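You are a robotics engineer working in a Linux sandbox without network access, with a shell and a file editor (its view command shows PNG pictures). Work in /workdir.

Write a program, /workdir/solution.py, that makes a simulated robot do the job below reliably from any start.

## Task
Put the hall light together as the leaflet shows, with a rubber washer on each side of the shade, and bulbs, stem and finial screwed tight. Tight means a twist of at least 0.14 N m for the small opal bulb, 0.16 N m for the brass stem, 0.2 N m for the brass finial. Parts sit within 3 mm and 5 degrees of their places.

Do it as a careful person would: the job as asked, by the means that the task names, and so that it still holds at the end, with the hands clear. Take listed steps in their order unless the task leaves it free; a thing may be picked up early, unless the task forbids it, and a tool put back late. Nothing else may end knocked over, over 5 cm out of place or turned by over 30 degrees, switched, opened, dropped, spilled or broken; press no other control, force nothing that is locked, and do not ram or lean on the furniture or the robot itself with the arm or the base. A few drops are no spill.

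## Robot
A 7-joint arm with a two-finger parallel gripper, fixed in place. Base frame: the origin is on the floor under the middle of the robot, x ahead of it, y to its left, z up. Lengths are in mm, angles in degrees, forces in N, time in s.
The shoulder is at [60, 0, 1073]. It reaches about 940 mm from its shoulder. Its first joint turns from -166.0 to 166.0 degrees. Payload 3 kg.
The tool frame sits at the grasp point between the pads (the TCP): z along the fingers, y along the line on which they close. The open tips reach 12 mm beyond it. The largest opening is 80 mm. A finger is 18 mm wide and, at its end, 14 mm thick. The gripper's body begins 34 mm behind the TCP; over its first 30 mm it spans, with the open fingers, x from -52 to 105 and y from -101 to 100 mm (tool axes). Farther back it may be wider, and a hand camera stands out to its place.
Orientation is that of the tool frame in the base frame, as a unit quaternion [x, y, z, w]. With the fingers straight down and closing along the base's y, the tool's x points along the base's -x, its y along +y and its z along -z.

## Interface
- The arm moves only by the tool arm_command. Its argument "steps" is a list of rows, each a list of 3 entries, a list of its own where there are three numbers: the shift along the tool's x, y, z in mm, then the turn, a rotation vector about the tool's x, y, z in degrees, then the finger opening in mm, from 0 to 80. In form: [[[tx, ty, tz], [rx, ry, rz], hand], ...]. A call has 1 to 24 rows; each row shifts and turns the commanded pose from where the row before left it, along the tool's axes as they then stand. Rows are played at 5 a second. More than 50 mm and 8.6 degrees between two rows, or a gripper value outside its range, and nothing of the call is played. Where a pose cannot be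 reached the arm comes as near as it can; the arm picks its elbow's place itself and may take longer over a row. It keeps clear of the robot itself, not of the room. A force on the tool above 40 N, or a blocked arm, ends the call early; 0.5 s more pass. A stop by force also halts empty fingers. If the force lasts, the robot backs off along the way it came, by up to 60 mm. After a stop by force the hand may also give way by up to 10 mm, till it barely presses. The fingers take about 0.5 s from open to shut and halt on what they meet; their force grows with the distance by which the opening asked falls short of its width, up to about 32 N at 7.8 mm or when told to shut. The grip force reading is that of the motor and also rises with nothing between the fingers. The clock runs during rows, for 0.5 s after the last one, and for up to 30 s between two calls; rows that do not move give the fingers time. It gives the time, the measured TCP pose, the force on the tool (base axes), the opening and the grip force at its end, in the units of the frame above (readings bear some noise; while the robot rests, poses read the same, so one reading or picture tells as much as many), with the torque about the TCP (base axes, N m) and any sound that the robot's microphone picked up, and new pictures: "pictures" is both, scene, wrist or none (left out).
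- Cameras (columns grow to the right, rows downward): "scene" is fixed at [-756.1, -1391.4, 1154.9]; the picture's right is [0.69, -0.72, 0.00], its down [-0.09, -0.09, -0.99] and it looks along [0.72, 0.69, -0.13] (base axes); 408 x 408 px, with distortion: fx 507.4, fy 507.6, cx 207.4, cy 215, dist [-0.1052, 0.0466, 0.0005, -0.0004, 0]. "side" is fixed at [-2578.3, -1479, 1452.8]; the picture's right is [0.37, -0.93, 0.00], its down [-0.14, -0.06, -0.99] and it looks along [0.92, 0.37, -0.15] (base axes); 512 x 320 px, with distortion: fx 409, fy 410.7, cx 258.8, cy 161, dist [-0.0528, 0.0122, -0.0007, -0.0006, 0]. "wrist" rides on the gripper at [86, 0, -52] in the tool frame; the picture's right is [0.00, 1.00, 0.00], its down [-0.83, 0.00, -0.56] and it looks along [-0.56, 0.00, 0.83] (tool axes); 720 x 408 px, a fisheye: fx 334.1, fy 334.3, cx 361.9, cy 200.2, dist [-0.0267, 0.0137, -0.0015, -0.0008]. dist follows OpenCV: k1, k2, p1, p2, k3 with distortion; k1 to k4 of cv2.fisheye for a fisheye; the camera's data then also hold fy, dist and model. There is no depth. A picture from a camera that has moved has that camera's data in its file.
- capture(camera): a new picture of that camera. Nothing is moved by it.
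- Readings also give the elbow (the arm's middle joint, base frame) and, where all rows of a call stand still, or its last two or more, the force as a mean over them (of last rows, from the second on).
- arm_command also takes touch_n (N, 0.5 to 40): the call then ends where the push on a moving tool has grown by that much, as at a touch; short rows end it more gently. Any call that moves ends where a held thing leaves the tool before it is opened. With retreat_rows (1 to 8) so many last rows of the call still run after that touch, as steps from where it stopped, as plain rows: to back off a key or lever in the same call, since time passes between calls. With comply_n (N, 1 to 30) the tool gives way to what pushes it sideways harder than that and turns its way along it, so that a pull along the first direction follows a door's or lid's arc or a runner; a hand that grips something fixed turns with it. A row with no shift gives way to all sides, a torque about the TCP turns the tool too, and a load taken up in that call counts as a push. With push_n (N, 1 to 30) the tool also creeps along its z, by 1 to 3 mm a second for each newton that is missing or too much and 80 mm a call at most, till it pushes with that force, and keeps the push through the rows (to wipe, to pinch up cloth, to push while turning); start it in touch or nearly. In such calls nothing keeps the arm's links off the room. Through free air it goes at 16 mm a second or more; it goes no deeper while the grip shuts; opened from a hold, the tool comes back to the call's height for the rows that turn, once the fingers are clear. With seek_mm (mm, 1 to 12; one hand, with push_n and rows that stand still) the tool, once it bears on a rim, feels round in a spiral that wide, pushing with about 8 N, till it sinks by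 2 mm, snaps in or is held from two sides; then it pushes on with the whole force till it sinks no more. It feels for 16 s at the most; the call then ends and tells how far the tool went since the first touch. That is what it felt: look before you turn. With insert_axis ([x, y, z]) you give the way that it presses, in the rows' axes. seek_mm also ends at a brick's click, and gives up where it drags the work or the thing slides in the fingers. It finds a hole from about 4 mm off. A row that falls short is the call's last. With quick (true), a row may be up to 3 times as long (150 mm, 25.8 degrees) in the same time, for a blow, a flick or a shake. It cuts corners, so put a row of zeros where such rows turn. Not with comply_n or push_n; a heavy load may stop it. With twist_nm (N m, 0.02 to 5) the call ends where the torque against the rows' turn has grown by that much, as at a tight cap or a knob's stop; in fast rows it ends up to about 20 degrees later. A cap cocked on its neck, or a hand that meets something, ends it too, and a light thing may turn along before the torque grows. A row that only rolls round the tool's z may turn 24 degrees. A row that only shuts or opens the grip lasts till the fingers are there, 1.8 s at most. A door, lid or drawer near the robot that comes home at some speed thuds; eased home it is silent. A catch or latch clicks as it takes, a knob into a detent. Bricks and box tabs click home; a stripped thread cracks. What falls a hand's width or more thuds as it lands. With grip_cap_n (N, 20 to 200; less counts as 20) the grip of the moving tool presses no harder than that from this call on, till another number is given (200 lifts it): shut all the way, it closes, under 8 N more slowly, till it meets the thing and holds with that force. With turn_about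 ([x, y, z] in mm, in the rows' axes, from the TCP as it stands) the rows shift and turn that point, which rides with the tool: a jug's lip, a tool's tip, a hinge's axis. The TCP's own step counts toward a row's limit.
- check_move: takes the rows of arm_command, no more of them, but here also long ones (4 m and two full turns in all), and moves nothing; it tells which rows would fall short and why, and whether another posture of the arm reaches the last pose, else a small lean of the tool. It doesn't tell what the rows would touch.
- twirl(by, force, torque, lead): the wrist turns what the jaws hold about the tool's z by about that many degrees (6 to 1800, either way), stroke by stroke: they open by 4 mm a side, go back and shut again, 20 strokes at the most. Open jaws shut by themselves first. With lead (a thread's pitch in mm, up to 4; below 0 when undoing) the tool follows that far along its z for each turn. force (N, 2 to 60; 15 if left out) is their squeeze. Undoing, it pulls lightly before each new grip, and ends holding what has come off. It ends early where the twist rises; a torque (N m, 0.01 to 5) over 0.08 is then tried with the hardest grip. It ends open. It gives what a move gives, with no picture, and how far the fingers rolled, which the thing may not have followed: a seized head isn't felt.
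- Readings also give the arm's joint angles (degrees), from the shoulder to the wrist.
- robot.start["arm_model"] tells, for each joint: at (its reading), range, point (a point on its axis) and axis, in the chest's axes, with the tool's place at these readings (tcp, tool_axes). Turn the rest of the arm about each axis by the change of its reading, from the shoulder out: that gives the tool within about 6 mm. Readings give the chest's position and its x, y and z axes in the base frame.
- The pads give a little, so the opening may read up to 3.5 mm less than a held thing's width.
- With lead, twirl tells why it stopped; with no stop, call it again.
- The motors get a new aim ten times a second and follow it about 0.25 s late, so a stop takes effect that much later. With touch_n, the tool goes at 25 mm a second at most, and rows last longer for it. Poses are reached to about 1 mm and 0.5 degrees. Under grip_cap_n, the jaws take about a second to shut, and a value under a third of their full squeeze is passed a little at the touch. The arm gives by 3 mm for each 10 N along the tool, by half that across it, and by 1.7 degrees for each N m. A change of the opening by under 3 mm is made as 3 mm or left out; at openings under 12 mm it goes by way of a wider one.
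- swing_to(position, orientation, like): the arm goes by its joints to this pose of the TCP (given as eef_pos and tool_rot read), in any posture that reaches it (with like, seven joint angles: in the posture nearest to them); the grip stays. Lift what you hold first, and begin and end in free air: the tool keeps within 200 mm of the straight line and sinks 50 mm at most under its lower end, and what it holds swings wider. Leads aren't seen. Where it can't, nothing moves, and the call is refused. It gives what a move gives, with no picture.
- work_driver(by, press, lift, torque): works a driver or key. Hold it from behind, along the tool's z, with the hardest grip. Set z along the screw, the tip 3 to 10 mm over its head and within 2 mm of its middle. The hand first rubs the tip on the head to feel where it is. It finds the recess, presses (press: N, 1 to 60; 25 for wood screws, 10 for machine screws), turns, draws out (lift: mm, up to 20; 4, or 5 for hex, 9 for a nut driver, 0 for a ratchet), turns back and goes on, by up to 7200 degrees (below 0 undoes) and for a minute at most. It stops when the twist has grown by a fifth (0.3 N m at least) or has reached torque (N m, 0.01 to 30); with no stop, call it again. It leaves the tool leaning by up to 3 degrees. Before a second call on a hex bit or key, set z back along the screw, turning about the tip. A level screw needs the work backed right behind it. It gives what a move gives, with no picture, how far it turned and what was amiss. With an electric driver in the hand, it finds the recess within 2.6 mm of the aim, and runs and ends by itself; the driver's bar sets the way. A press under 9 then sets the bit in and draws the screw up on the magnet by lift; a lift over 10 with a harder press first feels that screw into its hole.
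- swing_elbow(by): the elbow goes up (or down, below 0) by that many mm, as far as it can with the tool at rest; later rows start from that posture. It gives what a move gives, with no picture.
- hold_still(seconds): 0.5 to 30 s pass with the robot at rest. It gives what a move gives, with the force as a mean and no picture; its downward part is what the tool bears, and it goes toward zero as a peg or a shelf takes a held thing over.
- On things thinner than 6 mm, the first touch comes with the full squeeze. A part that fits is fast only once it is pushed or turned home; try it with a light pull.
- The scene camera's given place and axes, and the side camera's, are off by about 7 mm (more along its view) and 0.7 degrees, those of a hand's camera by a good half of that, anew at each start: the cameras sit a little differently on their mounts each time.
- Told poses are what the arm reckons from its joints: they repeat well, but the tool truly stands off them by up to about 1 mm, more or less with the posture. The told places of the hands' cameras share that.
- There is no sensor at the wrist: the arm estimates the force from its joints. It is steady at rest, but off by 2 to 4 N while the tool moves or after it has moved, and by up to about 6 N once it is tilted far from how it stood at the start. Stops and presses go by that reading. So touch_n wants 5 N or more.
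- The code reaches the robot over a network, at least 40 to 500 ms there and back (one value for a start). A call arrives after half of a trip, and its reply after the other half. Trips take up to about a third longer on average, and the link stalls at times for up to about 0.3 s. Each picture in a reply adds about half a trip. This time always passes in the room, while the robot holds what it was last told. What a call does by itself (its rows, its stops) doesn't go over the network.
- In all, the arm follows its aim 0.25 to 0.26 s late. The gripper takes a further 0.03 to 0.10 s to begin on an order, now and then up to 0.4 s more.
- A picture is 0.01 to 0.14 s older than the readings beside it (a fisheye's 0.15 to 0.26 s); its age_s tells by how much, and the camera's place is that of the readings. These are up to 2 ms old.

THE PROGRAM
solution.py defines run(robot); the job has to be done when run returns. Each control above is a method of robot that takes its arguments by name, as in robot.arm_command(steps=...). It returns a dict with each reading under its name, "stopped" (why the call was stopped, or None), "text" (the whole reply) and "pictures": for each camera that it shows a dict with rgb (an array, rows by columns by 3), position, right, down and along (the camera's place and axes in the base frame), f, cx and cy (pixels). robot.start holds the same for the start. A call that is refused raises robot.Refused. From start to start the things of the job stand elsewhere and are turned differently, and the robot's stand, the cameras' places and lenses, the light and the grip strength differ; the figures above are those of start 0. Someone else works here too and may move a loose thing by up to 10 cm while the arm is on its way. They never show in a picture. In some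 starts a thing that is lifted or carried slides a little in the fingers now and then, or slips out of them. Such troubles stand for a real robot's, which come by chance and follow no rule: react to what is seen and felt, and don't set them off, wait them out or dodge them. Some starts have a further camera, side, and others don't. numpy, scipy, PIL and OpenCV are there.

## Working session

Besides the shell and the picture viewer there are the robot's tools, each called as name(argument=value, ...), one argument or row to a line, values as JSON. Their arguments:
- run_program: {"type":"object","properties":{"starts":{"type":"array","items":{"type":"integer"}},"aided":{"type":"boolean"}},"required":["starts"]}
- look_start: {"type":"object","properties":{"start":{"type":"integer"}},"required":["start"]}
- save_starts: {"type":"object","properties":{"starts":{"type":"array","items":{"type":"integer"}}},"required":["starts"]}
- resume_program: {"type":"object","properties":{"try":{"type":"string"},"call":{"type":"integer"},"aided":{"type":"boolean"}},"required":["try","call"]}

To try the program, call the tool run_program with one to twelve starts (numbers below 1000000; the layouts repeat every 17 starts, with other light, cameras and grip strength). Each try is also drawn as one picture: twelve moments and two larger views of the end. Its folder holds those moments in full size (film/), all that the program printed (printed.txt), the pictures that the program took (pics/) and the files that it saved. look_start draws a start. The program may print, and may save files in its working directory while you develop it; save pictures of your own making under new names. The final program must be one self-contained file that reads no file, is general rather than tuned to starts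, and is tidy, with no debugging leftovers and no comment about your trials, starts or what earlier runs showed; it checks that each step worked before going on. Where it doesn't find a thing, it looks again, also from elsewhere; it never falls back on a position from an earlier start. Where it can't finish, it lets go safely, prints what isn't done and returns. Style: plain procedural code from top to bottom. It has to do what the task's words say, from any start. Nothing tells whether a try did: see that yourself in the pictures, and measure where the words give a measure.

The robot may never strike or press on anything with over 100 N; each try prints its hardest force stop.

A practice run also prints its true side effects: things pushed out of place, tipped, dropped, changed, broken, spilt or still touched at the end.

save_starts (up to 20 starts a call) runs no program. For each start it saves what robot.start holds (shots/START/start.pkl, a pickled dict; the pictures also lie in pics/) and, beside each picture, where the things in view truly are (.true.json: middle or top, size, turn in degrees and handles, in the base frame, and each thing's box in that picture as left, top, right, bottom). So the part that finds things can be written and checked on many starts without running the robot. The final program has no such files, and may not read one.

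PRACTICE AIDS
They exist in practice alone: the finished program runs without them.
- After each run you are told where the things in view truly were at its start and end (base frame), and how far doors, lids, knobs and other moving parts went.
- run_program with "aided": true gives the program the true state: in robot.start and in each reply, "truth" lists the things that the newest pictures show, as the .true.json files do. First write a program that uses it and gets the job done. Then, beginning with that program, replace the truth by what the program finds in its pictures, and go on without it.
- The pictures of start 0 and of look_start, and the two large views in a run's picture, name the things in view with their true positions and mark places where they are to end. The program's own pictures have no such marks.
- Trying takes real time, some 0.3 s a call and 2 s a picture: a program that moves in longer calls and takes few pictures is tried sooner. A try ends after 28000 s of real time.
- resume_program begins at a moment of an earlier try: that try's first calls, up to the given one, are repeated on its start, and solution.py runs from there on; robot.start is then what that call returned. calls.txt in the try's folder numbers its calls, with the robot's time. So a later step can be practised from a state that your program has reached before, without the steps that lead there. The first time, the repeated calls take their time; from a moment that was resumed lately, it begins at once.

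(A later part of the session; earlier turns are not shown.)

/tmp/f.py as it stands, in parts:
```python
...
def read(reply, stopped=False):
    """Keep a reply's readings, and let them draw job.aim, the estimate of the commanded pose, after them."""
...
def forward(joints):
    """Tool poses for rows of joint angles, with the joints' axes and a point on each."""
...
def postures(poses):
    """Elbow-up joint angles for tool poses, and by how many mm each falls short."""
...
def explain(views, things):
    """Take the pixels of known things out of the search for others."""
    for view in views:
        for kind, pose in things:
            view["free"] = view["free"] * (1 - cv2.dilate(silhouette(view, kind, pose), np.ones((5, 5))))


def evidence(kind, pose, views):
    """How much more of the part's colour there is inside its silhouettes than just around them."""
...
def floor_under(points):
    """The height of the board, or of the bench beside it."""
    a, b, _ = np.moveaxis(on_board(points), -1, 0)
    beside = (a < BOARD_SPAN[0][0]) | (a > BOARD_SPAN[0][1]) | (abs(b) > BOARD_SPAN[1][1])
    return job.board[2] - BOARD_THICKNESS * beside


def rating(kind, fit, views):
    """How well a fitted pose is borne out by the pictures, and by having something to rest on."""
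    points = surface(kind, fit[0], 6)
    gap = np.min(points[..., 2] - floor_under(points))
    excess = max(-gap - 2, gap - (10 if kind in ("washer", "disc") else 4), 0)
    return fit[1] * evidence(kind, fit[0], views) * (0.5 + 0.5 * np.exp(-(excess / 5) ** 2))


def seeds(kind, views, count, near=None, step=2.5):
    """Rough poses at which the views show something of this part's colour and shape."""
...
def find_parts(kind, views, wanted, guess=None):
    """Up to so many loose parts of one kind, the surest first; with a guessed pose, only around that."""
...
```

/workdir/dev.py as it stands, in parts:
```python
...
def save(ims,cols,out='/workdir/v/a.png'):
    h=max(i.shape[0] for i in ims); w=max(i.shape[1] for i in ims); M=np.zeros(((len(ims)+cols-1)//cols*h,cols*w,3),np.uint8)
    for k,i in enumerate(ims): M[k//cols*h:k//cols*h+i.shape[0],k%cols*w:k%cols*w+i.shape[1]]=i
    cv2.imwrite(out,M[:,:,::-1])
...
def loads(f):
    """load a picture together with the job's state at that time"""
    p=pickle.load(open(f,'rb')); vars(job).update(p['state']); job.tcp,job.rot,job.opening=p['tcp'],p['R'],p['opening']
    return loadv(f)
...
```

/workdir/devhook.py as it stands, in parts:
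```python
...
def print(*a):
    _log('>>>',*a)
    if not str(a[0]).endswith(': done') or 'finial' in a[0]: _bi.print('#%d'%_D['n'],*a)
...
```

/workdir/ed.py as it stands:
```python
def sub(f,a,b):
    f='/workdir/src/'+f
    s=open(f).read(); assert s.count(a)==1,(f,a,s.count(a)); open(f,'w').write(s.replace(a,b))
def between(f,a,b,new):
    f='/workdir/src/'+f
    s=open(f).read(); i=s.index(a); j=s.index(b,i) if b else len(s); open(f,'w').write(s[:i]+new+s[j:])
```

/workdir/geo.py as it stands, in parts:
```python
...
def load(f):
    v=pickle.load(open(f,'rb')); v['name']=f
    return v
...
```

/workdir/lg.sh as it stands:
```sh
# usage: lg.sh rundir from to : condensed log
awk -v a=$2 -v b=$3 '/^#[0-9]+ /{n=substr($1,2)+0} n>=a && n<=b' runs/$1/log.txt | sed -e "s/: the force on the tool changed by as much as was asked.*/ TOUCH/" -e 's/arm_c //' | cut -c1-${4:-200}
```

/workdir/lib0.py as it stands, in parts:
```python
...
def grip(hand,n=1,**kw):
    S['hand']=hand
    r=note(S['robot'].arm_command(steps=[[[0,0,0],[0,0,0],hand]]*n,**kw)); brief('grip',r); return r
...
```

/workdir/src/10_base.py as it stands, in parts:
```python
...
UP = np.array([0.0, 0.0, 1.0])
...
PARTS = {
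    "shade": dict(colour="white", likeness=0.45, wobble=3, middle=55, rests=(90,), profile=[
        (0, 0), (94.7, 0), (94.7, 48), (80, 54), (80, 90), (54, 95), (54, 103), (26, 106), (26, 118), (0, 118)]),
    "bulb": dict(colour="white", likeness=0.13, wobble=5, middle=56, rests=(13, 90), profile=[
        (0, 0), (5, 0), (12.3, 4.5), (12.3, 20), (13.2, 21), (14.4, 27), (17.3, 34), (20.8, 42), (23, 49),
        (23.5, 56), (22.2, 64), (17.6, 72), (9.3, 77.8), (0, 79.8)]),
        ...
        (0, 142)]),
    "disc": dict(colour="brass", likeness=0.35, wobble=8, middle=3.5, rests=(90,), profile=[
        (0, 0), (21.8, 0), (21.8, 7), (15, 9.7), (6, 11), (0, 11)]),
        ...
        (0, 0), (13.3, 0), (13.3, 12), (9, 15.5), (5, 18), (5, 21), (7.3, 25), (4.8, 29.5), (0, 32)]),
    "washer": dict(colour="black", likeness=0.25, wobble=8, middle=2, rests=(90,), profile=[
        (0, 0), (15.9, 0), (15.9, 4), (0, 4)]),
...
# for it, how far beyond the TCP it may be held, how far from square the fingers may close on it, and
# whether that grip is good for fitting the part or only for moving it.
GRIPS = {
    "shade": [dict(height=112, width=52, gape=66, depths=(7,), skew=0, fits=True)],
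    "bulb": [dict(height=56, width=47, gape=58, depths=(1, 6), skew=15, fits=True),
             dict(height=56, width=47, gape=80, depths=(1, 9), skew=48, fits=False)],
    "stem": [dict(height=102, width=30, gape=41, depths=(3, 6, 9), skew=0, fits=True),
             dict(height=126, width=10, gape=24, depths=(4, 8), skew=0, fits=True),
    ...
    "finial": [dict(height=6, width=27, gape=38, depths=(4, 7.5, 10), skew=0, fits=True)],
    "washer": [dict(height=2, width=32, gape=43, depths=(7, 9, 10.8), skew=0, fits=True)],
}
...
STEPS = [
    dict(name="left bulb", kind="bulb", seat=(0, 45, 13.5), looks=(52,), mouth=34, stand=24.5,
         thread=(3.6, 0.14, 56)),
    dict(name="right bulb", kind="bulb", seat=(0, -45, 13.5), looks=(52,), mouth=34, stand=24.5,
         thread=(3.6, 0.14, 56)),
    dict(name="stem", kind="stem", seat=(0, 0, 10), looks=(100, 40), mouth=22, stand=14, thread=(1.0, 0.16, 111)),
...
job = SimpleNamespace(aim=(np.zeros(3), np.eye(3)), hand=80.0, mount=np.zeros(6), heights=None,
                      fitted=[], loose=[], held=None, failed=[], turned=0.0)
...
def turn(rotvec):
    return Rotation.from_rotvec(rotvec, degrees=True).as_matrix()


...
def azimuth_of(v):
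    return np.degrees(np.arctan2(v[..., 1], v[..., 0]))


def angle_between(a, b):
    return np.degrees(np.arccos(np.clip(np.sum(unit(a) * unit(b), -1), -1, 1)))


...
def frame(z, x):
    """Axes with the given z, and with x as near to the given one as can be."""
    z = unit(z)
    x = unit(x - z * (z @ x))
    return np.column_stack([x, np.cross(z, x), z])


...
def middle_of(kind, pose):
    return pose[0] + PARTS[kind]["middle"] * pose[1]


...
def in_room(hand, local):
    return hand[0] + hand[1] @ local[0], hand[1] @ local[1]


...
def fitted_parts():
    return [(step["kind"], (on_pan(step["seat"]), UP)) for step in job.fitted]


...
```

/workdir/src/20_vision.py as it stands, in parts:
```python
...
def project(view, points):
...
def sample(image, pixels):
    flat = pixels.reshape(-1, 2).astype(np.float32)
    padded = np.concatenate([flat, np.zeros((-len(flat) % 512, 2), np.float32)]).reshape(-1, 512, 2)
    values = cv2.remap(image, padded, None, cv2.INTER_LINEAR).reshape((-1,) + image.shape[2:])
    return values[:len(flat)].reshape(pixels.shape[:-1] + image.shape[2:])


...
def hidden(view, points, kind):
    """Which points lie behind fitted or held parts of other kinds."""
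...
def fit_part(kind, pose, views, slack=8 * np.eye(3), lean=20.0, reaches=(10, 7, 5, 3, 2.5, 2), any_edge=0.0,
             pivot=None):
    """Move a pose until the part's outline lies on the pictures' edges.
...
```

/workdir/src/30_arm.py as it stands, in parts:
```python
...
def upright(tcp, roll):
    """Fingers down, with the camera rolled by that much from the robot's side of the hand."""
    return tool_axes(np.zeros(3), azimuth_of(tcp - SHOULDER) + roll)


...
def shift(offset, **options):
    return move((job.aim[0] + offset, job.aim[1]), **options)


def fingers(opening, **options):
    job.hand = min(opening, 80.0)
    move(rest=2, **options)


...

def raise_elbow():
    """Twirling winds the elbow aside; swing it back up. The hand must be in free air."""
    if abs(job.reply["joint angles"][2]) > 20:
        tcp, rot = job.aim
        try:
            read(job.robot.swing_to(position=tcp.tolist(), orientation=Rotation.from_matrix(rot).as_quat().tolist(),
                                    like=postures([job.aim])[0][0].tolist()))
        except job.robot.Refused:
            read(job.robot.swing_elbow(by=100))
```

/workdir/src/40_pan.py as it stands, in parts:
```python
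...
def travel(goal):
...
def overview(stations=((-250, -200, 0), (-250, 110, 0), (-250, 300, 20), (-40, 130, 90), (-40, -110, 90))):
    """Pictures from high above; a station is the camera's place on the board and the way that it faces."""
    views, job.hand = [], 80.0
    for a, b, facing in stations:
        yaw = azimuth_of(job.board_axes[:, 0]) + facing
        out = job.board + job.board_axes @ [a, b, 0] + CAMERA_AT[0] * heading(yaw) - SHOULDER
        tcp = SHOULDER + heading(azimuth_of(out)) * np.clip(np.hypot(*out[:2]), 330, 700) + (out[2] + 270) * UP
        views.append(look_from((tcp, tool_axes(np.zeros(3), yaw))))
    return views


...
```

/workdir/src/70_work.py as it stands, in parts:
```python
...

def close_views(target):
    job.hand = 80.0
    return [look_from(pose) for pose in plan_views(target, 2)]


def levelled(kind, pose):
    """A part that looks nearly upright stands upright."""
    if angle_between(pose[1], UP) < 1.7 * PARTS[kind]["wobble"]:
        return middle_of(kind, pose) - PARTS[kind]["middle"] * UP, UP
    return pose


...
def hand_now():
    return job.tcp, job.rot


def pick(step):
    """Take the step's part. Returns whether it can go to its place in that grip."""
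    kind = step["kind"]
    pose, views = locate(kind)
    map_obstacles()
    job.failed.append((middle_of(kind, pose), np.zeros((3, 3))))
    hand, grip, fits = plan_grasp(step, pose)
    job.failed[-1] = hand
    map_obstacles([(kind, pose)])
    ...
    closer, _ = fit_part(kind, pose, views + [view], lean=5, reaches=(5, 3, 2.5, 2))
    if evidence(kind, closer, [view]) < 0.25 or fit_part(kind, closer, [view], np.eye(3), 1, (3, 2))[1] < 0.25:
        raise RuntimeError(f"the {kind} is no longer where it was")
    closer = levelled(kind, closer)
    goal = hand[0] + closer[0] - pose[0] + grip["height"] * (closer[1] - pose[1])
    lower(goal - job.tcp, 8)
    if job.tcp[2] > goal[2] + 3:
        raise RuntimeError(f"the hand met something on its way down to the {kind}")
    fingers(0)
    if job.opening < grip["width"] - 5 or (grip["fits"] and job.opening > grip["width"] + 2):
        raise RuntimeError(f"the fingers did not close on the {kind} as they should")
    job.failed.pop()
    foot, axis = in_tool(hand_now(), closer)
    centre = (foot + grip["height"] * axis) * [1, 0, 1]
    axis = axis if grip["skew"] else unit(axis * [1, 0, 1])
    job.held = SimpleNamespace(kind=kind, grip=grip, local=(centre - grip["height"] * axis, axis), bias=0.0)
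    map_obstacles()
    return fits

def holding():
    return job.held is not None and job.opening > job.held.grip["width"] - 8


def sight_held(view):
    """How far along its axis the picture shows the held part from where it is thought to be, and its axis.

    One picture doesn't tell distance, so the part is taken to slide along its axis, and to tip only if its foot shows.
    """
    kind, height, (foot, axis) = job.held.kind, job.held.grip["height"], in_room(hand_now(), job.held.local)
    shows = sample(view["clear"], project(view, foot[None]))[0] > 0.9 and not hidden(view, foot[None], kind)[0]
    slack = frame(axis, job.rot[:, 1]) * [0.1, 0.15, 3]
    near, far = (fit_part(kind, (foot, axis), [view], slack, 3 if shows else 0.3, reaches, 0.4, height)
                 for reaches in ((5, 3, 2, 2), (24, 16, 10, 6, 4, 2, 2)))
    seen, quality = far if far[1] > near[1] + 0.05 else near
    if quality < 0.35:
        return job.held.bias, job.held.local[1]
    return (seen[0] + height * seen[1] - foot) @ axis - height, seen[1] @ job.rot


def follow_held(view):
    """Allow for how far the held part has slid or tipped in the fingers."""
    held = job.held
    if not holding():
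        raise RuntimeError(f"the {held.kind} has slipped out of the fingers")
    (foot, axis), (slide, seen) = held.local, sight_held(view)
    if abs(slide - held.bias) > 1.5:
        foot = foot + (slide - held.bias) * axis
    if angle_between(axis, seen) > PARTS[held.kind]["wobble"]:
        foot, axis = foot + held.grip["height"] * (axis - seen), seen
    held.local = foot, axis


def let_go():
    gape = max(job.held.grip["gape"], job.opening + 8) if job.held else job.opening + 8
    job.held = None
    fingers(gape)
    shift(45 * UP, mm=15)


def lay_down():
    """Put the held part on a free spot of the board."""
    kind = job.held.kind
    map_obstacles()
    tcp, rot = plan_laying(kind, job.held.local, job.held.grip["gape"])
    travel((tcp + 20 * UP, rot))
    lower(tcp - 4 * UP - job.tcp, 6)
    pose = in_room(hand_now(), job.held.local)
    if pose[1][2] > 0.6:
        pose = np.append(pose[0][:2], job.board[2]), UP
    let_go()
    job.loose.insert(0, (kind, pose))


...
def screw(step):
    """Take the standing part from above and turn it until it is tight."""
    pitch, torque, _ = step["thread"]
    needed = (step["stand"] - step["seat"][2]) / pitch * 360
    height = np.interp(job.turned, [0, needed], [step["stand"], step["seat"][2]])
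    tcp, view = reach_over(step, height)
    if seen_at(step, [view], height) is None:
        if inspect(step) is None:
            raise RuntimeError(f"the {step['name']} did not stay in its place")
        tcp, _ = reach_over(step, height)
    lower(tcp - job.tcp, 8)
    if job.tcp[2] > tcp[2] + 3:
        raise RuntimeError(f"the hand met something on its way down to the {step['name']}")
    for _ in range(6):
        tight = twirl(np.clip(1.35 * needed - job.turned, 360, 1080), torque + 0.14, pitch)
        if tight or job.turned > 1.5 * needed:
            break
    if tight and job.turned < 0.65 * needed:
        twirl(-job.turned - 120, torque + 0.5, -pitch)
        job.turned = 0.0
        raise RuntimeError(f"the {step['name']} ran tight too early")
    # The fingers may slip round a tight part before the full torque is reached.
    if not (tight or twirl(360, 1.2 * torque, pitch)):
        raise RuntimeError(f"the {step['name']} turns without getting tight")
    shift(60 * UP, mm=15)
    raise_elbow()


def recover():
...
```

View /workdir/v/a.png

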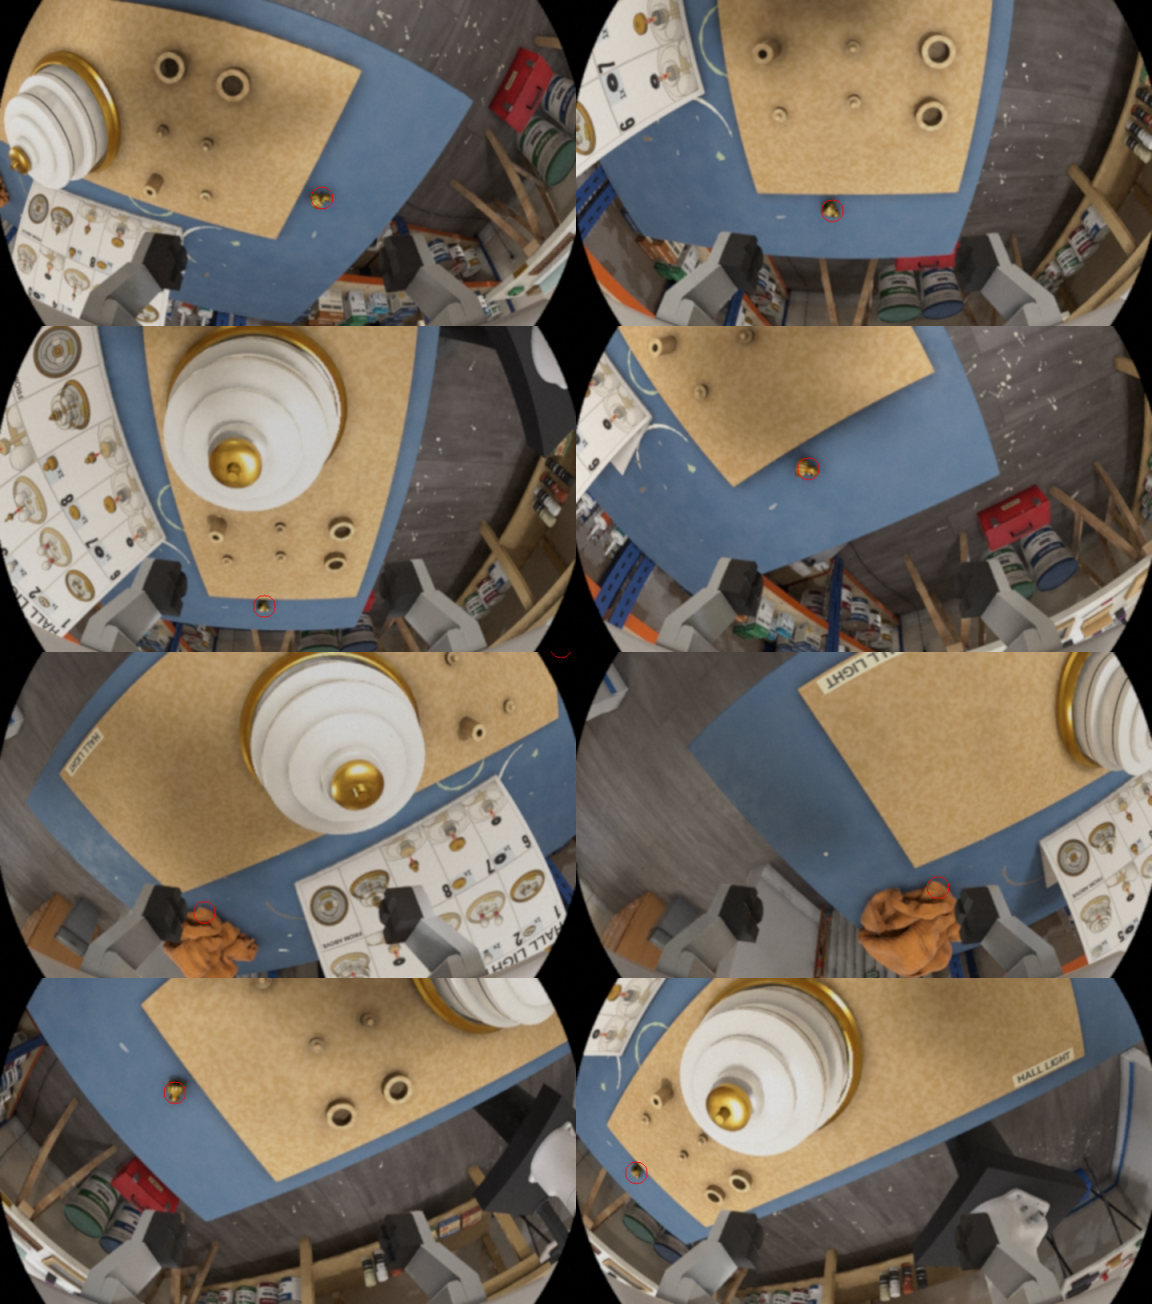

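```bash
cd /workdir && cat > t29.py <<'EOF'
from dev import *
d='runs/027_start201/'
for ns in ((247,249,251,253,255),(261,263,265,267,269,271,273,275,278,280)):
    views=[loads(d+'p%03d.pkl'%n) for n in ns]
    explain(views, [("pan", (job.pan, UP))] + fitted_parts())
    for s in seeds('finial',views,12):
        f=fit_part('finial',s,views,lean=12,reaches=(8,6,4,3,2))
        print(middle_of('finial',s),'%.0f'%azimuth_of(s[1]),'->',middle_of('finial',f[0]),'az %.0f t %.0f q %.2f ev %.2f rating %.2f'%(azimuth_of(f[0][1]),angle_between(f[0][1],UP),f[1],evidence('finial',f[0],views),rating('finial',f,views)))
    print()
ims=[]
for v in views[2:6]+views[8:9]:
    u=project(v,np.array([[869,89,752.]]))[0]
    a=cv2.getRectSubPix(v['rgb'],(50,50),tuple(map(float,u))); b=cv2.getRectSubPix(v['brass'],(50,50),tuple(map(float,u)))
    ims.append(cv2.resize(np.vstack([a,np.dstack([b*255]*3)]).astype(np.uint8),None,fx=4,fy=4,interpolation=cv2.INTER_CUBIC))
save(ims,5)
EOF
python3 t29.py
```

```text
[ 407.13 -675.71  745.63] -45 -> [ 408.18 -675.48  748.73] az -85 t 2 q 0.42 ev 0.46 rating 0.19
[ 343.54 -764.14  774.2 ] -105 -> [ 343.54 -764.14  774.2 ] az -105 t 111 q 0.00 ev 0.36 rating 0.00
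[ 401.82 -666.88  754.2 ] 15 -> [ 400.4  -668.44  756.26] az 13 t 108 q 0.54 ev 0.52 rating 0.28
[ 340.01 -767.68  774.2 ] 15 -> [ 338.12 -766.81  772.48] az 16 t 112 q 0.32 ev 0.35 rating 0.06
[ 327.64 -787.13  754.2 ] 135 -> [ 322.83 -785.99  753.47] az 137 t 110 q 0.44 ev 0.40 rating 0.18
[ 405.35 -663.34  754.2 ] -135 -> [ 405.39 -664.81  757.29] az -138 t 113 q 0.51 ev 0.47 rating 0.24
[ 408.89 -666.87  754.2 ] 135 -> [ 413.07 -667.82  757.83] az 140 t 104 q 0.56 ev 0.53 rating 0.30
[ 324.11 -787.13  745.63] -45 -> [ 319.62 -785.75  744.02] az 159 t 2 q 0.30 ev 0.38 rating 0.11
[ 424.81 -686.31  764.2 ] 75 -> [ 423.66 -688.06  763.57] az 74 t 111 q 0.30 ev 0.51 rating 0.10
[ 362.98 -748.22  745.63] -45 -> [ 360.44 -749.08  748.32] az -140 t 2 q 0.25 ev 0.34 rating 0.08
[864.53  82.93 755.63] -45 -> [868.15  84.46 757.57] az -1 t 4 q 0.29 ev 0.31 rating 0.05
[ 339.94 -658.08  774.2 ] -105 -> [ 339.94 -658.08  774.2 ] az -105 t 111 q 0.00 ev 0.35 rating 0.00

[ 403.59 -675.72  745.63] -45 -> [ 402.9  -673.68  749.8 ] az -118 t 3 q 0.36 ev 0.54 rating 0.20
[ 396.52 -668.65  754.2 ] 15 -> [ 396.09 -669.32  754.99] az 7 t 107 q 0.48 ev 0.59 rating 0.28
[ 428.34 -679.24  764.2 ] -105 -> [ 426.8  -679.66  762.19] az -106 t 109 q 0.35 ev 0.55 rating 0.14
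[ 431.88 -682.77  764.2 ] 135 -> [ 427.94 -681.79  759.95] az 131 t 118 q 0.45 ev 0.58 rating 0.26
[ 424.81 -686.31  764.2 ] 75 -> [ 426.67 -690.52  764.77] az 80 t 112 q 0.27 ev 0.53 rating 0.08
[866.3   84.7  755.63] -45 -> [869.72  85.71 753.68] az 24 t 12 q 0.37 ev 0.38 rating 0.13
[ 355.91 -758.83  764.2 ] -135 -> [ 358.38 -760.73  767.52] az -134 t 111 q 0.26 ev 0.48 rating 0.06
[ 354.14 -757.06  765.63] -45 -> [ 356.17 -756.85  770.07] az 69 t 2 q 0.27 ev 0.39 rating 0.05
[ 435.41 -672.16  774.2 ] 15 -> [ 434.15 -675.82  773.23] az 14 t 110 q 0.25 ev 0.47 rating 0.06
[ 325.87 -785.36  745.63] -45 -> [ 327.27 -785.28  746.64] az -107 t 1 q 0.28 ev 0.33 rating 0.09
[ 345.31 -769.44  764.2 ] 45 -> [ 340.72 -773.58  767.91] az 46 t 108 q 0.30 ev 0.40 rating 0.06
[ 324.06 -705.81  754.2 ] -165 -> [ 326.47 -708.12  755.23] az -164 t 110 q 0.51 ev 0.51 rating 0.26
```

View /workdir/v/a.png

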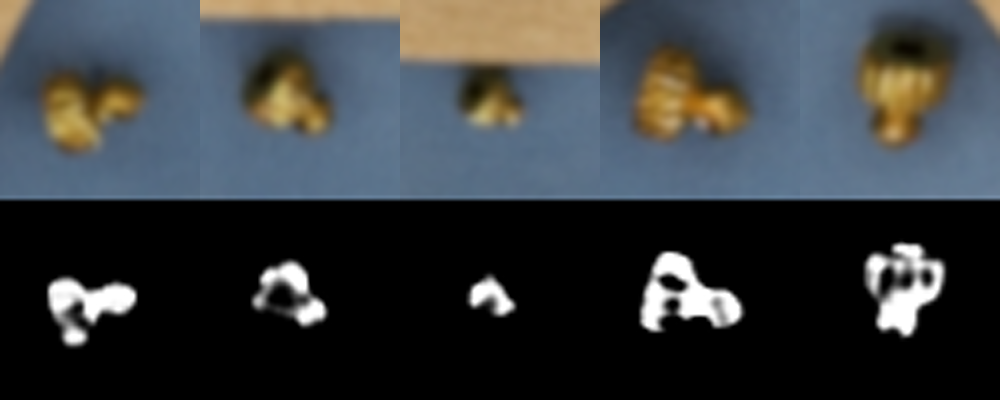

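```bash
cd /workdir && sh lg.sh 027_start209 190 203 200 | grep -v "picture $"; echo; sh lg.sh 027_start207 160 192 150 | grep -E "find_parts|>>>|plan_grasp"; grep -m1 "find_parts shade" runs/027_start207/log.txt; cat t7.py
```

```text
#191 660s 20 h 80.0 [539.7, 273.0, 955.6] tilt 0 F [-0.8, -1.4, -0.3] op 80.0 J [74, 13, -46, 125, 12, 46, -86] 
    seen_at 129.8 q 0.89 ev 0.91 disc [540.8 269.1 887.3] t2
    fit_pan [540.8 268.9 752. ] yaw 360.0 q 0.74
>>> trim disc: done
=== step finial at call 192 real 749
#193 664s 13 h 80.0 [500.7, 592.3, 829.1] tilt 0 F [-1.3, -0.3, 0.9] op 80.0 J [73, 55, -28, 76, 28, 55, -68] 
#195 669s 20 h 80.0 [506.1, 587.9, 829.5] tilt 0 F [-1.7, -3.0, 1.8] op 80.0 J [82, 61, -43, 75, 44, 60, 40] 
    find_parts 
#197 674s 19 h 80.0 [383.6, 70.4, 1021.9] tilt 0 F [-1.8, -0.7, -0.5] op 80.0 J [147, 49, -136, 158, 35, 66, -17] 
#199 675s 12 h 80.0 [382.9, 78.7, 1022.2] tilt 0 F [-2.1, -2.0, 1.5] op 80.0 J [148, 50, -135, 158, 36, 66, -16] ["out of reach, approached as far as the arm can: row 2 (row 2: the arm would meet the 
#200 676s 12 h 80.0 [383.3, 80.6, 1022.2] tilt 0 F [-2.2, -1.2, 2.0] op 80.0 J [148, 49, -135, 158, 36, 66, -16] ["out of reach, approached as far as the arm can: row 2 (row 2: the arm would meet the 
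>>> finial: the arm falls short of a pose
#201 677s 2 h 80.0 [383.4, 80.5, 1022.2] tilt 0 F [-2.2, -1.2, 1.9] op 80.0 J [148, 49, -135, 158, 36, 66, -16] 
#202 678s 3 h 80.0 [383.2, 80.7, 1025.4] tilt 0 F [-0.7, 0.3, 1.6] op 80.0 J [148, 50, -135, 158, 36, 67, -16] ["out of reach, approached as far as the arm can: row 1 (row 1: the arm would meet the ro
#203 684s swing h  [383.2, 80.7, 1025.3] tilt 0 F [0.4, -0.4, -0.9] op 80.0 J [14, -36, 0, 160, 0, 56, 14] 

>>> lower washer: done
    find_parts shade [521.2 -86.5 810.5] t1
    plan_grasp [521.3 -86.5 870.5] tilt 0 grip (112, 66) fits True
>>> shade: the shade is no longer where it was
    find_parts shade [575.7 -89.8 810.7] t1
    find_parts disc [660.8 494.7 764.2] t0
    find_parts finial [539.6 677.1 748.4] t115
    find_parts washer [560.7 480.  761.6] t1
    find_parts shade [577.  -90.7 810.9] t1
    plan_grasp [577.  -90.7 870.9] tilt 0 grip (112, 66) fits True
    find_parts shade [520.5 -86.  809.8] t2
from dev import *
import dev
log=[]

def centre(kind,pose): return pose[0]+pose[1]*PARTS[kind]['profile'][-1][1]/2
res={}
for s in map(int,sys.argv[1:] or range(17)):
    vs=layout(s); t0=time.time(); log.clear()
    tr={(t['name'],tuple(t['centre'])):t for v in vs for t in v['truth']}.values()
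    explain(vs,[('pan',(job.pan,UP))]); out=[]; res[s]={}
    for kind,n in (('shade',1),('bulb',2),('stem',1),('disc',1),('finial',1),('washer',2)):
        f=find_parts(kind,vs,n); res[s][kind]=f
        for p in f:
            t=min((t for t in tr if t['name'].endswith(kind)),key=lambda t:np.linalg.norm(t['centre']-centre(kind,p)))
            out.append('%s %.0f/%.0f'%(kind[:2],np.linalg.norm(t['centre']-centre(kind,p)),angle_between(p[1],UP)-t['tilt']))
        if len(f)<n: out.append('MISS '+kind)
    print(s,'%.0fs'%(time.time()-t0),' '.join(out),'|',' '.join('%.2f/%.2f'%tuple(np.sort(np.append(l[1],[0,0]))[::-1][:2]) for l in log),flush=True)
if not sys.argv[1:]: pickle.dump(res,open('found.pkl','wb'))
```

```bash
cd /workdir && python3 - <<'EOF'
import re,glob,numpy as np
for d in sorted(glob.glob('runs/027_*')):
    J=np.array([eval(m) for m in re.findall(r'arm_c.* J (\[[^]]*\])',open(d+'/log.txt').read())])
    print(d[5:],len(J),(abs(J[:,2])>30).sum(),abs(J[:,2]).max(),end=' | ')
EOF
grep -h "swing_e\|swing 100" runs/0*/log.txt | head -5 | cut -c1-220; grep -l swing_elbow runs/0[01]*/calls.txt; sh lg.sh 027_start209 204 230 150 | grep -E "find_parts|>>>|plan_grasp";  grep -m1 "find_parts finial" runs/027_start209/log.txt
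```

```text
027_start112 138 35 67 | 027_start200 204 65 62 | 027_start201 233 54 108 | 027_start202 145 36 51 | 027_start203 134 45 80 | 027_start204 132 17 40 | 027_start205 163 7 46 | 027_start206 147 16 46 | 027_start207 185 18 50 | 027_start208 262 38 107 | 027_start209 157 52 136 | 027_start210 143 5 42 | runs/006_start4/calls.txt
    find_parts finial [554.6 538.4 769.3] t3
    find_parts finial [555.7 537.7 768.6] t1
    plan_grasp [555.6 537.8 766.1] tilt 0 grip (6, 38) fits True
    find_parts finial [502.6 588.2 769.4] t3
```

```bash
cd /workdir && grep -n swing_elbow runs/006_start4/calls.txt | head; grep -n -i -B1 -A1 "elbow" runs/006_start4/printed.txt | cut -c1-250 | head -20;  cat > t30.py <<'EOF'
from dev import *
job.robot=NS(start=pickle.load(open('/workdir/shots/0/start.pkl','rb')))
for J in ([74, 13, -46, 125, 12, 46, -86],[82, 61, -43, 75, 44, 60, 40],[17, 69, 42, 71, -48, 58, -125],[147, 49, -136, 158, 35, 66, -17]):
    J=np.array([J],float); t,R,_,_=forward(J); K=postures([(t[0],R[0])])[0]
    s=np.linspace(0,1,21)[:,None]; T=forward(J+(K-J)*s)[0]-t
    print(J,K,T.min(0),T.max(0))
EOF
python3 t30.py
```

```text
43:43 47.6 s swing_elbow
46-joint angles: [-8.5, 26.5, 54.4, 115.0, -27.4, 52.2, -139.6]
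47:elbow: [252.0, 39.0, 1334.0]
48-chest position: [0.1, 0.1, 1073.2]
--
57-joint angles: [10.1, 19.1, 33.8, 115.9, -14.1, 49.0, -148.2]
58:elbow: [218.0, 75.1, 1348.9]
59-out of reach, approached as far as the arm can: row 1
--
70-joint angles: [10.0, 19.2, 33.9, 115.9, -14.2, 49.0, -148.2]
71:elbow: [218.0, 75.1, 1348.9]
72-chest position: [0.1, 0.1, 1073.2]
73:chest axes: [[1.0, 0.0, 0.0], [0.0, 1.0, 0.0], [0.0, 0.0, 1.0]] ['stopped', 'text', 'time_s', 'eef_pos', 'tool_rot', 'wrist_force', 'mean force', 'ft_torque', 'opening', 'grasp_force', 'joint angles', 'elbow', 'chest position', 'chest axes', 'pict
[[ 74.  13. -46. 125.  12.  46. -86.]] [[ 28.84   9.07   0.   125.23  -1.    45.18 -76.89]] [ -2.32  -1.44 -10.42] [0. 0. 0.]
[[ 82.  61. -43.  75.  44.  60.  40.]] [[52.7  50.81  0.   77.34  0.56 51.15 59.91]] [ -1.   -20.21 -31.56] [1.71 0.   0.  ]
[[  17.   69.   42.   71.  -48.   58. -125.]] [[  44.87   58.74    0.     73.68   -0.43   48.15 -145.61]] [-23.7   -4.01 -30.83] [0.   0.13 0.  ]
[[ 147.   49. -136.  158.   35.   66.  -17.]] [[ 12.14 -36.38   0.   160.17  -0.05  56.11  11.63]] [-106.32  -53.88 -191.92] [ 0.   36.18  0.  ]
```

```bash
cd /workdir && cp -r src src_old3 && python3 - <<'EOF'
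from ed import *
between('30_arm.py','def raise_elbow():',None,'''def raise_elbow():
    """Twirling and long moves wind the elbow aside; lift the hand into free air and swing the elbow back up."""
    if abs(job.reply["joint angles"][2]) > 30:
        shift(70 * UP)
        tcp, rot = job.aim
        try:
            read(job.robot.swing_to(position=tcp.tolist(), orientation=Rotation.from_matrix(rot).as_quat().tolist(),
                                    like=postures([job.aim])[0][0].tolist()))
        except job.robot.Refused:
            read(job.robot.swing_elbow(by=100))
''')
sub('40_pan.py','''    views, job.hand = [], 80.0
''','''    raise_elbow()
    views, job.hand = [], 80.0
''')
sub('70_work.py','''def close_views(target):
    job.hand = 80.0
''','''def close_views(target):
    raise_elbow()
    job.hand = 80.0
''')
sub('70_work.py','''    shift(60 * UP, mm=15)
    raise_elbow()
''','''    shift(60 * UP, mm=15)
''')
sub('70_work.py','''        let_go()
    raise_elbow()
''','''        let_go()
''')
# light grip for washers
sub('10_base.py','''"washer": [dict(height=2, width=32, gape=43, depths=(7, 9, 10.8), skew=0, fits=True)],''',
'''"washer": [dict(height=2, width=32, gape=43, depths=(7, 9, 10.8), skew=0, fits=True, shut=27)],''')
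sub('10_base.py','''# whether that grip is good for fitting the part or only for moving it.
''','''# whether that grip is good for fitting the part or only for moving it. On rubber the fingers shut only part
# of the way, so that it stays round.
''')
sub('70_work.py','''    fingers(0)
    if job.opening < grip["width"] - 5 or (grip["fits"] and job.opening > grip["width"] + 2):
''','''    fingers(grip.get("shut", 0))
    if not gripping(grip) or (grip["fits"] and job.opening > grip["width"] + 2):
''')
sub('70_work.py','''def pick(step):''','''def gripping(grip):
    return job.opening > max(grip["width"] - 6, job.hand + 0.5)


def pick(step):''')
sub('70_work.py','''    return job.held is not None and job.opening > job.held.grip["width"] - 8
''','''    return job.held is not None and gripping(job.held.grip)
''')
sub('70_work.py','''    """A part that looks nearly upright stands upright."""
    if angle_between(pose[1], UP) < 1.7 * PARTS[kind]["wobble"]:
        return middle_of(kind, pose) - PARTS[kind]["middle"] * UP, UP
    return pose
''','''    """A part that looks nearly upright stands upright, and on the floor if it is that low."""
    if angle_between(pose[1], UP) > 1.7 * PARTS[kind]["wobble"]:
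        return pose
    foot = middle_of(kind, pose) - PARTS[kind]["middle"] * UP
    floor = floor_under(foot)
    return np.append(foot[:2], floor if -5 < foot[2] - floor < 3 else foot[2]), UP
''')
EOF
grep -h -E "pick local" -B1 runs/02[467]_*/log.txt | grep -v "^--" | paste - - | python3 -c "
import sys,re,collections
D=collections.defaultdict(list)
for l in sys.stdin:
    o=float(re.search(r'op ([\d.]+)',l)[1]); k=re.search(r'\] (\w+) \[',l[l.index('pick'):].split('ax')[1])[1]; D[k].append(o)
for k,v in D.items(): print(k,sorted(set(round(x) for x in v)))
"
```

```text
Traceback (most recent call last):
  File "<string>", line 5, in <module>
    o=float(re.search(r'op ([\d.]+)',l)[1]); k=re.search(r'\] (\w+) \[',l[l.index('pick'):].split('ax')[1])[1]; D[k].append(o)
            ~~~~~~~~~~~~~~~~~~~~~~~~~~~^^^
TypeError: 'NoneType' object is not subscriptable
```

```bash
cd /workdir && python3 - <<'EOF'
from ed import *
sub('70_work.py','''def gripping(grip):
    return job.opening > max(grip["width"] - 6, job.hand + 0.5)


''','')
sub('70_work.py','''    if not gripping(grip) or (grip["fits"] and job.opening > grip["width"] + 2):''',
'''    if job.opening < max(grip["width"] - 5, job.hand + 0.5) or (grip["fits"] and job.opening > grip["width"] + 2):''')
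sub('70_work.py','''    return job.held is not None and gripping(job.held.grip)
''','''    return job.held is not None and job.opening > job.hand + 0.5
''')
sub('70_work.py','''    if not holding():
        raise RuntimeError(f"the {held.kind} has slipped out of the fingers")''','''    if not holding() or job.opening < held.grip["width"] - 8:
        raise RuntimeError(f"the {held.kind} has slipped in the fingers")''')
sub('70_work.py','''    travel((tcp + 20 * UP, rot))''','''    travel((tcp + 35 * UP, rot))''')
EOF
cat > t31.py <<'EOF'
from dev import *
import re
# tipped hypotheses on all in-hand pictures
def tips(view):
    kind, height, (foot, axis) = job.held.kind, job.held.grip["height"], in_room(hand_now(), job.held.local)
    shows = sample(view["clear"], project(view, foot[None]))[0] > 0.9 and not hidden(view, foot[None], kind)[0]
    slack = frame(axis, job.rot[:, 1]) * [0.1, 0.15, 3]
    q0=max(fit_part(kind, (foot, axis), [view], slack, 3 if shows else 0.3, r, 0.4, height)[1] for r in ((5, 3, 2, 2), (24, 16, 10, 6, 4, 2, 2)))
    out=[]
    for t in (-40,-20,20,40):
        a=turn(t*job.rot[:,1])@axis
        (f,b),q=fit_part(kind,(foot+height*(axis-a),a),[view],slack,10,(10,7,5,3,2,2),0.4,height)
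        out.append((round(q,2),round(float(angle_between(axis,b))),t))
    return kind,shows,q0,max(out)
for d in sys.argv[1:]:
    L=open(d+'/log.txt').read().split('\n'); k=0
    for a,b in zip(L,L[1:]):
        if 'sight_held' in b and float(b.split()[-1])<0.6:
            n=int(re.match(r'#(\d+)',a)[1]); k+=1
            if 'start208' in d and k%5: continue
            kind,shows,q0,best=tips(loads(d+'/p%03d.pkl'%n)); print(d[5:],n,kind,int(shows),'%.2f'%q0,*best)
EOF
(python3 t31.py runs/027_* > /tmp/a.txt & python3 t31.py runs/026_* runs/024_* > /tmp/b.txt; wait); cat /tmp/a.txt /tmp/b.txt | awk '$6>$5+0.03 || $3=="washer"'; cat /tmp/a.txt /tmp/b.txt | awk '{print $3,$4}' | sort | uniq -c
```

```text
027_start112 37 bulb 1 0.48 0.63 23 20
027_start112 199 finial 1 0.54 0.64 8 20
027_start201 75 bulb 1 0.54 0.58 8 20
027_start201 134 stem 0 0.58 0.78 6 -40
027_start202 186 finial 1 0.54 0.71 22 -20
027_start202 189 finial 1 0.44 0.63 20 -20
027_start202 193 finial 1 0.42 0.69 22 -20
027_start202 197 finial 1 0.47 0.67 21 -20
027_start202 201 finial 1 0.44 0.65 21 -20
027_start202 205 finial 1 0.45 0.72 21 -20
027_start202 209 finial 1 0.45 0.51 11 -20
027_start204 36 bulb 1 0.51 0.68 20 20
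027_start204 62 bulb 1 0.40 0.69 29 20
027_start204 187 finial 1 0.49 0.74 21 -20
027_start204 190 finial 1 0.43 0.75 18 -20
027_start205 62 bulb 1 0.54 0.63 12 20
027_start205 229 finial 1 0.62 0.66 10 -20
027_start206 209 finial 1 0.42 0.79 18 -20
027_start206 212 finial 1 0.53 0.74 17 -20
027_start207 265 finial 1 0.46 0.62 7 20
027_start208 134 washer 1 0.31 0.75 18 -20
027_start208 154 washer 1 0.39 0.75 18 -40
027_start208 174 washer 1 0.40 0.81 19 -20
027_start208 194 washer 1 0.36 0.79 19 -40
027_start208 214 washer 1 0.37 0.7 19 -20
027_start209 228 finial 1 0.49 0.81 18 -20
027_start209 231 finial 1 0.49 0.76 17 -20
027_start210 201 finial 1 0.58 0.86 22 -20
027_start210 204 finial 1 0.52 0.76 21 -20
026_start102 212 finial 1 0.59 0.7 16 -20
026_start102 216 finial 1 0.61 0.66 15 -20
026_start103 189 finial 1 0.57 0.61 4 20
026_start104 204 finial 1 0.49 0.83 17 -20
026_start104 207 finial 1 0.49 0.73 17 -20
026_start105 61 bulb 1 0.48 0.52 19 20
026_start105 207 finial 1 0.51 0.73 10 20
026_start105 210 finial 1 0.47 0.62 13 20
026_start106 68 bulb 1 0.42 0.61 36 40
026_start106 237 finial 1 0.48 0.72 17 -20
026_start106 240 finial 1 0.48 0.75 16 -20
026_start106 244 finial 1 0.42 0.71 17 -20
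026_start106 248 finial 1 0.48 0.75 16 -20
026_start107 279 finial 1 0.49 0.77 17 -20
026_start107 282 finial 1 0.51 0.75 16 -20
026_start108 224 finial 1 0.40 0.65 21 -20
026_start108 227 finial 1 0.54 0.61 18 -20
026_start108 231 finial 1 0.44 0.57 15 -20
026_start108 235 finial 1 0.44 0.67 19 -20
026_start108 239 finial 1 0.49 0.64 20 -20
026_start108 243 finial 1 0.37 0.58 23 -20
026_start108 247 finial 1 0.46 0.53 12 20
026_start109 223 finial 1 0.50 0.76 18 -20
026_start109 226 finial 1 0.52 0.71 16 -20
026_start110 87 stem 1 0.00 0.38 24 -20
026_start110 89 stem 1 0.00 0.39 21 -20
026_start110 189 finial 1 0.45 0.76 27 -20
026_start110 192 finial 1 0.44 0.68 10 20
026_start111 192 finial 1 0.55 0.86 18 -20
026_start111 195 finial 1 0.51 0.79 17 -20
026_start113 226 finial 1 0.59 0.65 22 -20
     16 bulb 1
      1 disc 1
     48 finial 1
      2 stem 0
      2 stem 1
      5 washer 1
```

```bash
cd /workdir && cat > t32.py <<'EOF'
from dev import *
import re
def tips(view):
    kind, height, (foot, axis) = job.held.kind, job.held.grip["height"], in_room(hand_now(), job.held.local)
    slack = frame(axis, job.rot[:, 1]) * [0.1, 0.15, 3]
    out=[]
    for lean,r in ((3,(5, 3, 2, 2)),(3,(24, 16, 10, 6, 4, 2, 2)),(15,(24, 16, 10, 6, 4, 2, 2))):
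        (f,b),q=fit_part(kind, (foot, axis), [view], slack, lean, r, 0.4, height)
        out+=[round(q,2),round(float(angle_between(axis,b)))]
    return kind,out
for d in sys.argv[1:]:
    L=open(d+'/log.txt').read().split('\n'); k=0
    for a,b,c in zip(L,L[1:],L[2:]):
        if 'sight_held' in b and ('washer' in c or 'disc' in c) and 'follow' in c:
            n=int(re.match(r'#(\d+)',a)[1]); k+=1
            if 'start208' in d and k>3 and k%5: continue
            kind,out=tips(loads(d+'/p%03d.pkl'%n)); print(d[5:],n,kind,*out)
EOF
(python3 t32.py runs/027_* > /tmp/a.txt & python3 t32.py runs/026_* runs/024_* > /tmp/b.txt; wait); cat /tmp/a.txt /tmp/b.txt | awk '$9>6 || $4<0.6'; cat /tmp/a.txt /tmp/b.txt | wc -l
```

```text
027_start205 209 disc 0.57 2 0.8 5 0.83 6
027_start206 191 disc 0.99 2 0.97 2 0.98 8
027_start208 130 washer 0.3 1 0.23 1 0.75 17
027_start208 134 washer 0.31 1 0.15 1 0.77 18
027_start208 142 washer 0.39 2 0.43 6 0.79 13
027_start208 162 washer 0.4 1 0.42 2 0.43 8
027_start208 182 washer 0.4 1 0.36 1 0.43 9
027_start208 202 washer 0.39 1 0.36 7 0.49 9
027_start208 222 washer 0.36 1 0.27 3 0.47 9
026_start104 186 disc 0.64 2 0.62 2 0.57 7
026_start105 116 washer 0.57 3 0.77 3 0.78 3
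026_start106 219 disc 0.59 1 0.59 1 0.63 2
93
```

```bash
cd /workdir && python3 - <<'EOF'
from ed import *
sub('70_work.py','''    near, far = (fit_part(kind, (foot, axis), [view], slack, 3 if shows else 0.3, reaches, 0.4, height)
''','''    lean = 15 if kind in ("washer", "disc") else 3 if shows else 0.3
    near, far = (fit_part(kind, (foot, axis), [view], slack, lean, reaches, 0.4, height)
''')
sub('70_work.py','''    if angle_between(axis, seen) > PARTS[held.kind]["wobble"]:
        foot, axis = foot + held.grip["height"] * (axis - seen), seen
    held.local = foot, axis
''','''    tip = angle_between(axis, seen)
    if tip > PARTS[held.kind]["wobble"]:
        foot, axis = foot + held.grip["height"] * (axis - seen), seen
    held.local = foot, axis
    if tip > 12:
        raise RuntimeError(f"the {held.kind} has tipped in the fingers")
''')
sub('10_base.py','likeness=0.35, wobble=8','likeness=0.35, wobble=10')
sub('10_base.py','likeness=0.25, wobble=8','likeness=0.25, wobble=10')
EOF
cat > t33.py <<'EOF'
from dev import *
import re
# replay every survey of the given runs; compare with the truth of the pictures (aided) or with what the run found
def centre(kind,pose): return pose[0]+pose[1]*PARTS[kind]['profile'][-1][1]/2
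def surveys(d):
    L=open(d+'/log.txt').read().split('\n'); pics=[]; out=[]; prev=''
    for l in L:
        m=re.match(r'#(\d+) picture',l)
        if m: pics.append(int(m[1]))
        elif 'find_parts' in l:
            if 'find_parts' not in prev and len(pics)>=5: out.append((pics[-10:] if len(pics)>=10 and out else pics[-5:],[]))
            if out and (len(pics)>=5 or 'find_parts' in prev and flag): out[-1][1].append(l); flag=True
            else: flag=False
            pics=[]
        elif re.search('fit_pan|seen_at|lower|follow',l): pics=[]
        prev=l
    return out
_r=rating; R=[]
def rating(kind,fit,views):
    r=_r(kind,fit,views); R.append((r,middle_of(kind,fit[0]))); return r
if __name__=='__main__':
  for a in sys.argv[1:]:
    d,_,k=a.partition(':'); S=surveys(d)
    for i,(ns,lines) in enumerate(S):
        if k!='all' and i!=int(k or 0): continue
        t0=time.time(); vs=[loads(d+'/p%03d.pkl'%n) for n in ns]; job.fitted=STEPS[:len(job.fitted)]
        tr=[(t['name'].split()[-1],np.array(t['centre'])) for v in vs for t in v['truth'] or []]
        tr=tr or [(m[0],np.array(m[1].split(),float)) for l in lines for m in re.findall(r'(\w+) \[([^]]*)\]',l)]
        explain(vs,[('pan',(job.pan,UP))]+fitted_parts()); out=[]
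        for kind in GRIPS:
            n=sum(s['kind']==kind for s in STEPS[len(job.fitted):])
            if not n: continue
            R.clear(); f=find_parts(kind,vs,n)
            for p in f:
                e=min([np.linalg.norm(c-centre(kind,p)) for k2,c in tr if k2==kind],default=999)
                out.append('%s %.2f%s'%(kind[:2],max(r for r,m in R if np.linalg.norm(m-middle_of(kind,p))<1e-6),'' if e<6 else ' OFF%.0f %s'%(e,centre(kind,p).round())))
            if len(f)<n: out.append('MISS '+kind)
            false=max([r for r,m in R if all(np.linalg.norm(m-middle_of(kind,p))>60 for p in f)],default=0)
            if false>.15: out.append('(%.2f)'%false)
        print(d[5:],i,len(ns),'%.0fs'%(time.time()-t0),*out,flush=True)
EOF
(python3 t33.py $(ls -d runs/027_* | sed 's/$/:all/') > /tmp/a.txt & python3 t33.py runs/026_start{102,104,107,109,111,113} runs/024_start{1,3,6,8,9,10,11,12,14,15} > /tmp/b.txt; wait); cat /tmp/a.txt /tmp/b.txt
```

```text
Traceback (most recent call last):
  File "/workdir/t33.py", line 36, in <module>
    out.append('%s %.2f%s'%(kind[:2],max(r for r,m in R if np.linalg.norm(m-middle_of(kind,p))<1e-6),'' if e<6 else ' OFF%.0f %s'%(e,centre(kind,p).round())))
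                                     ~~~^^^^^^^^^^^^^^^^^^^^^^^^^^^^^^^^^^^^^^^^^^^^^^^^^^^^^^^^^^^^
ValueError: max() iterable argument is empty
Traceback (most recent call last):
  File "/workdir/t33.py", line 36, in <module>
    out.append('%s %.2f%s'%(kind[:2],max(r for r,m in R if np.linalg.norm(m-middle_of(kind,p))<1e-6),'' if e<6 else ' OFF%.0f %s'%(e,centre(kind,p).round())))
                                     ~~~^^^^^^^^^^^^^^^^^^^^^^^^^^^^^^^^^^^^^^^^^^^^^^^^^^^^^^^^^^^^
ValueError: max() iterable argument is empty
```

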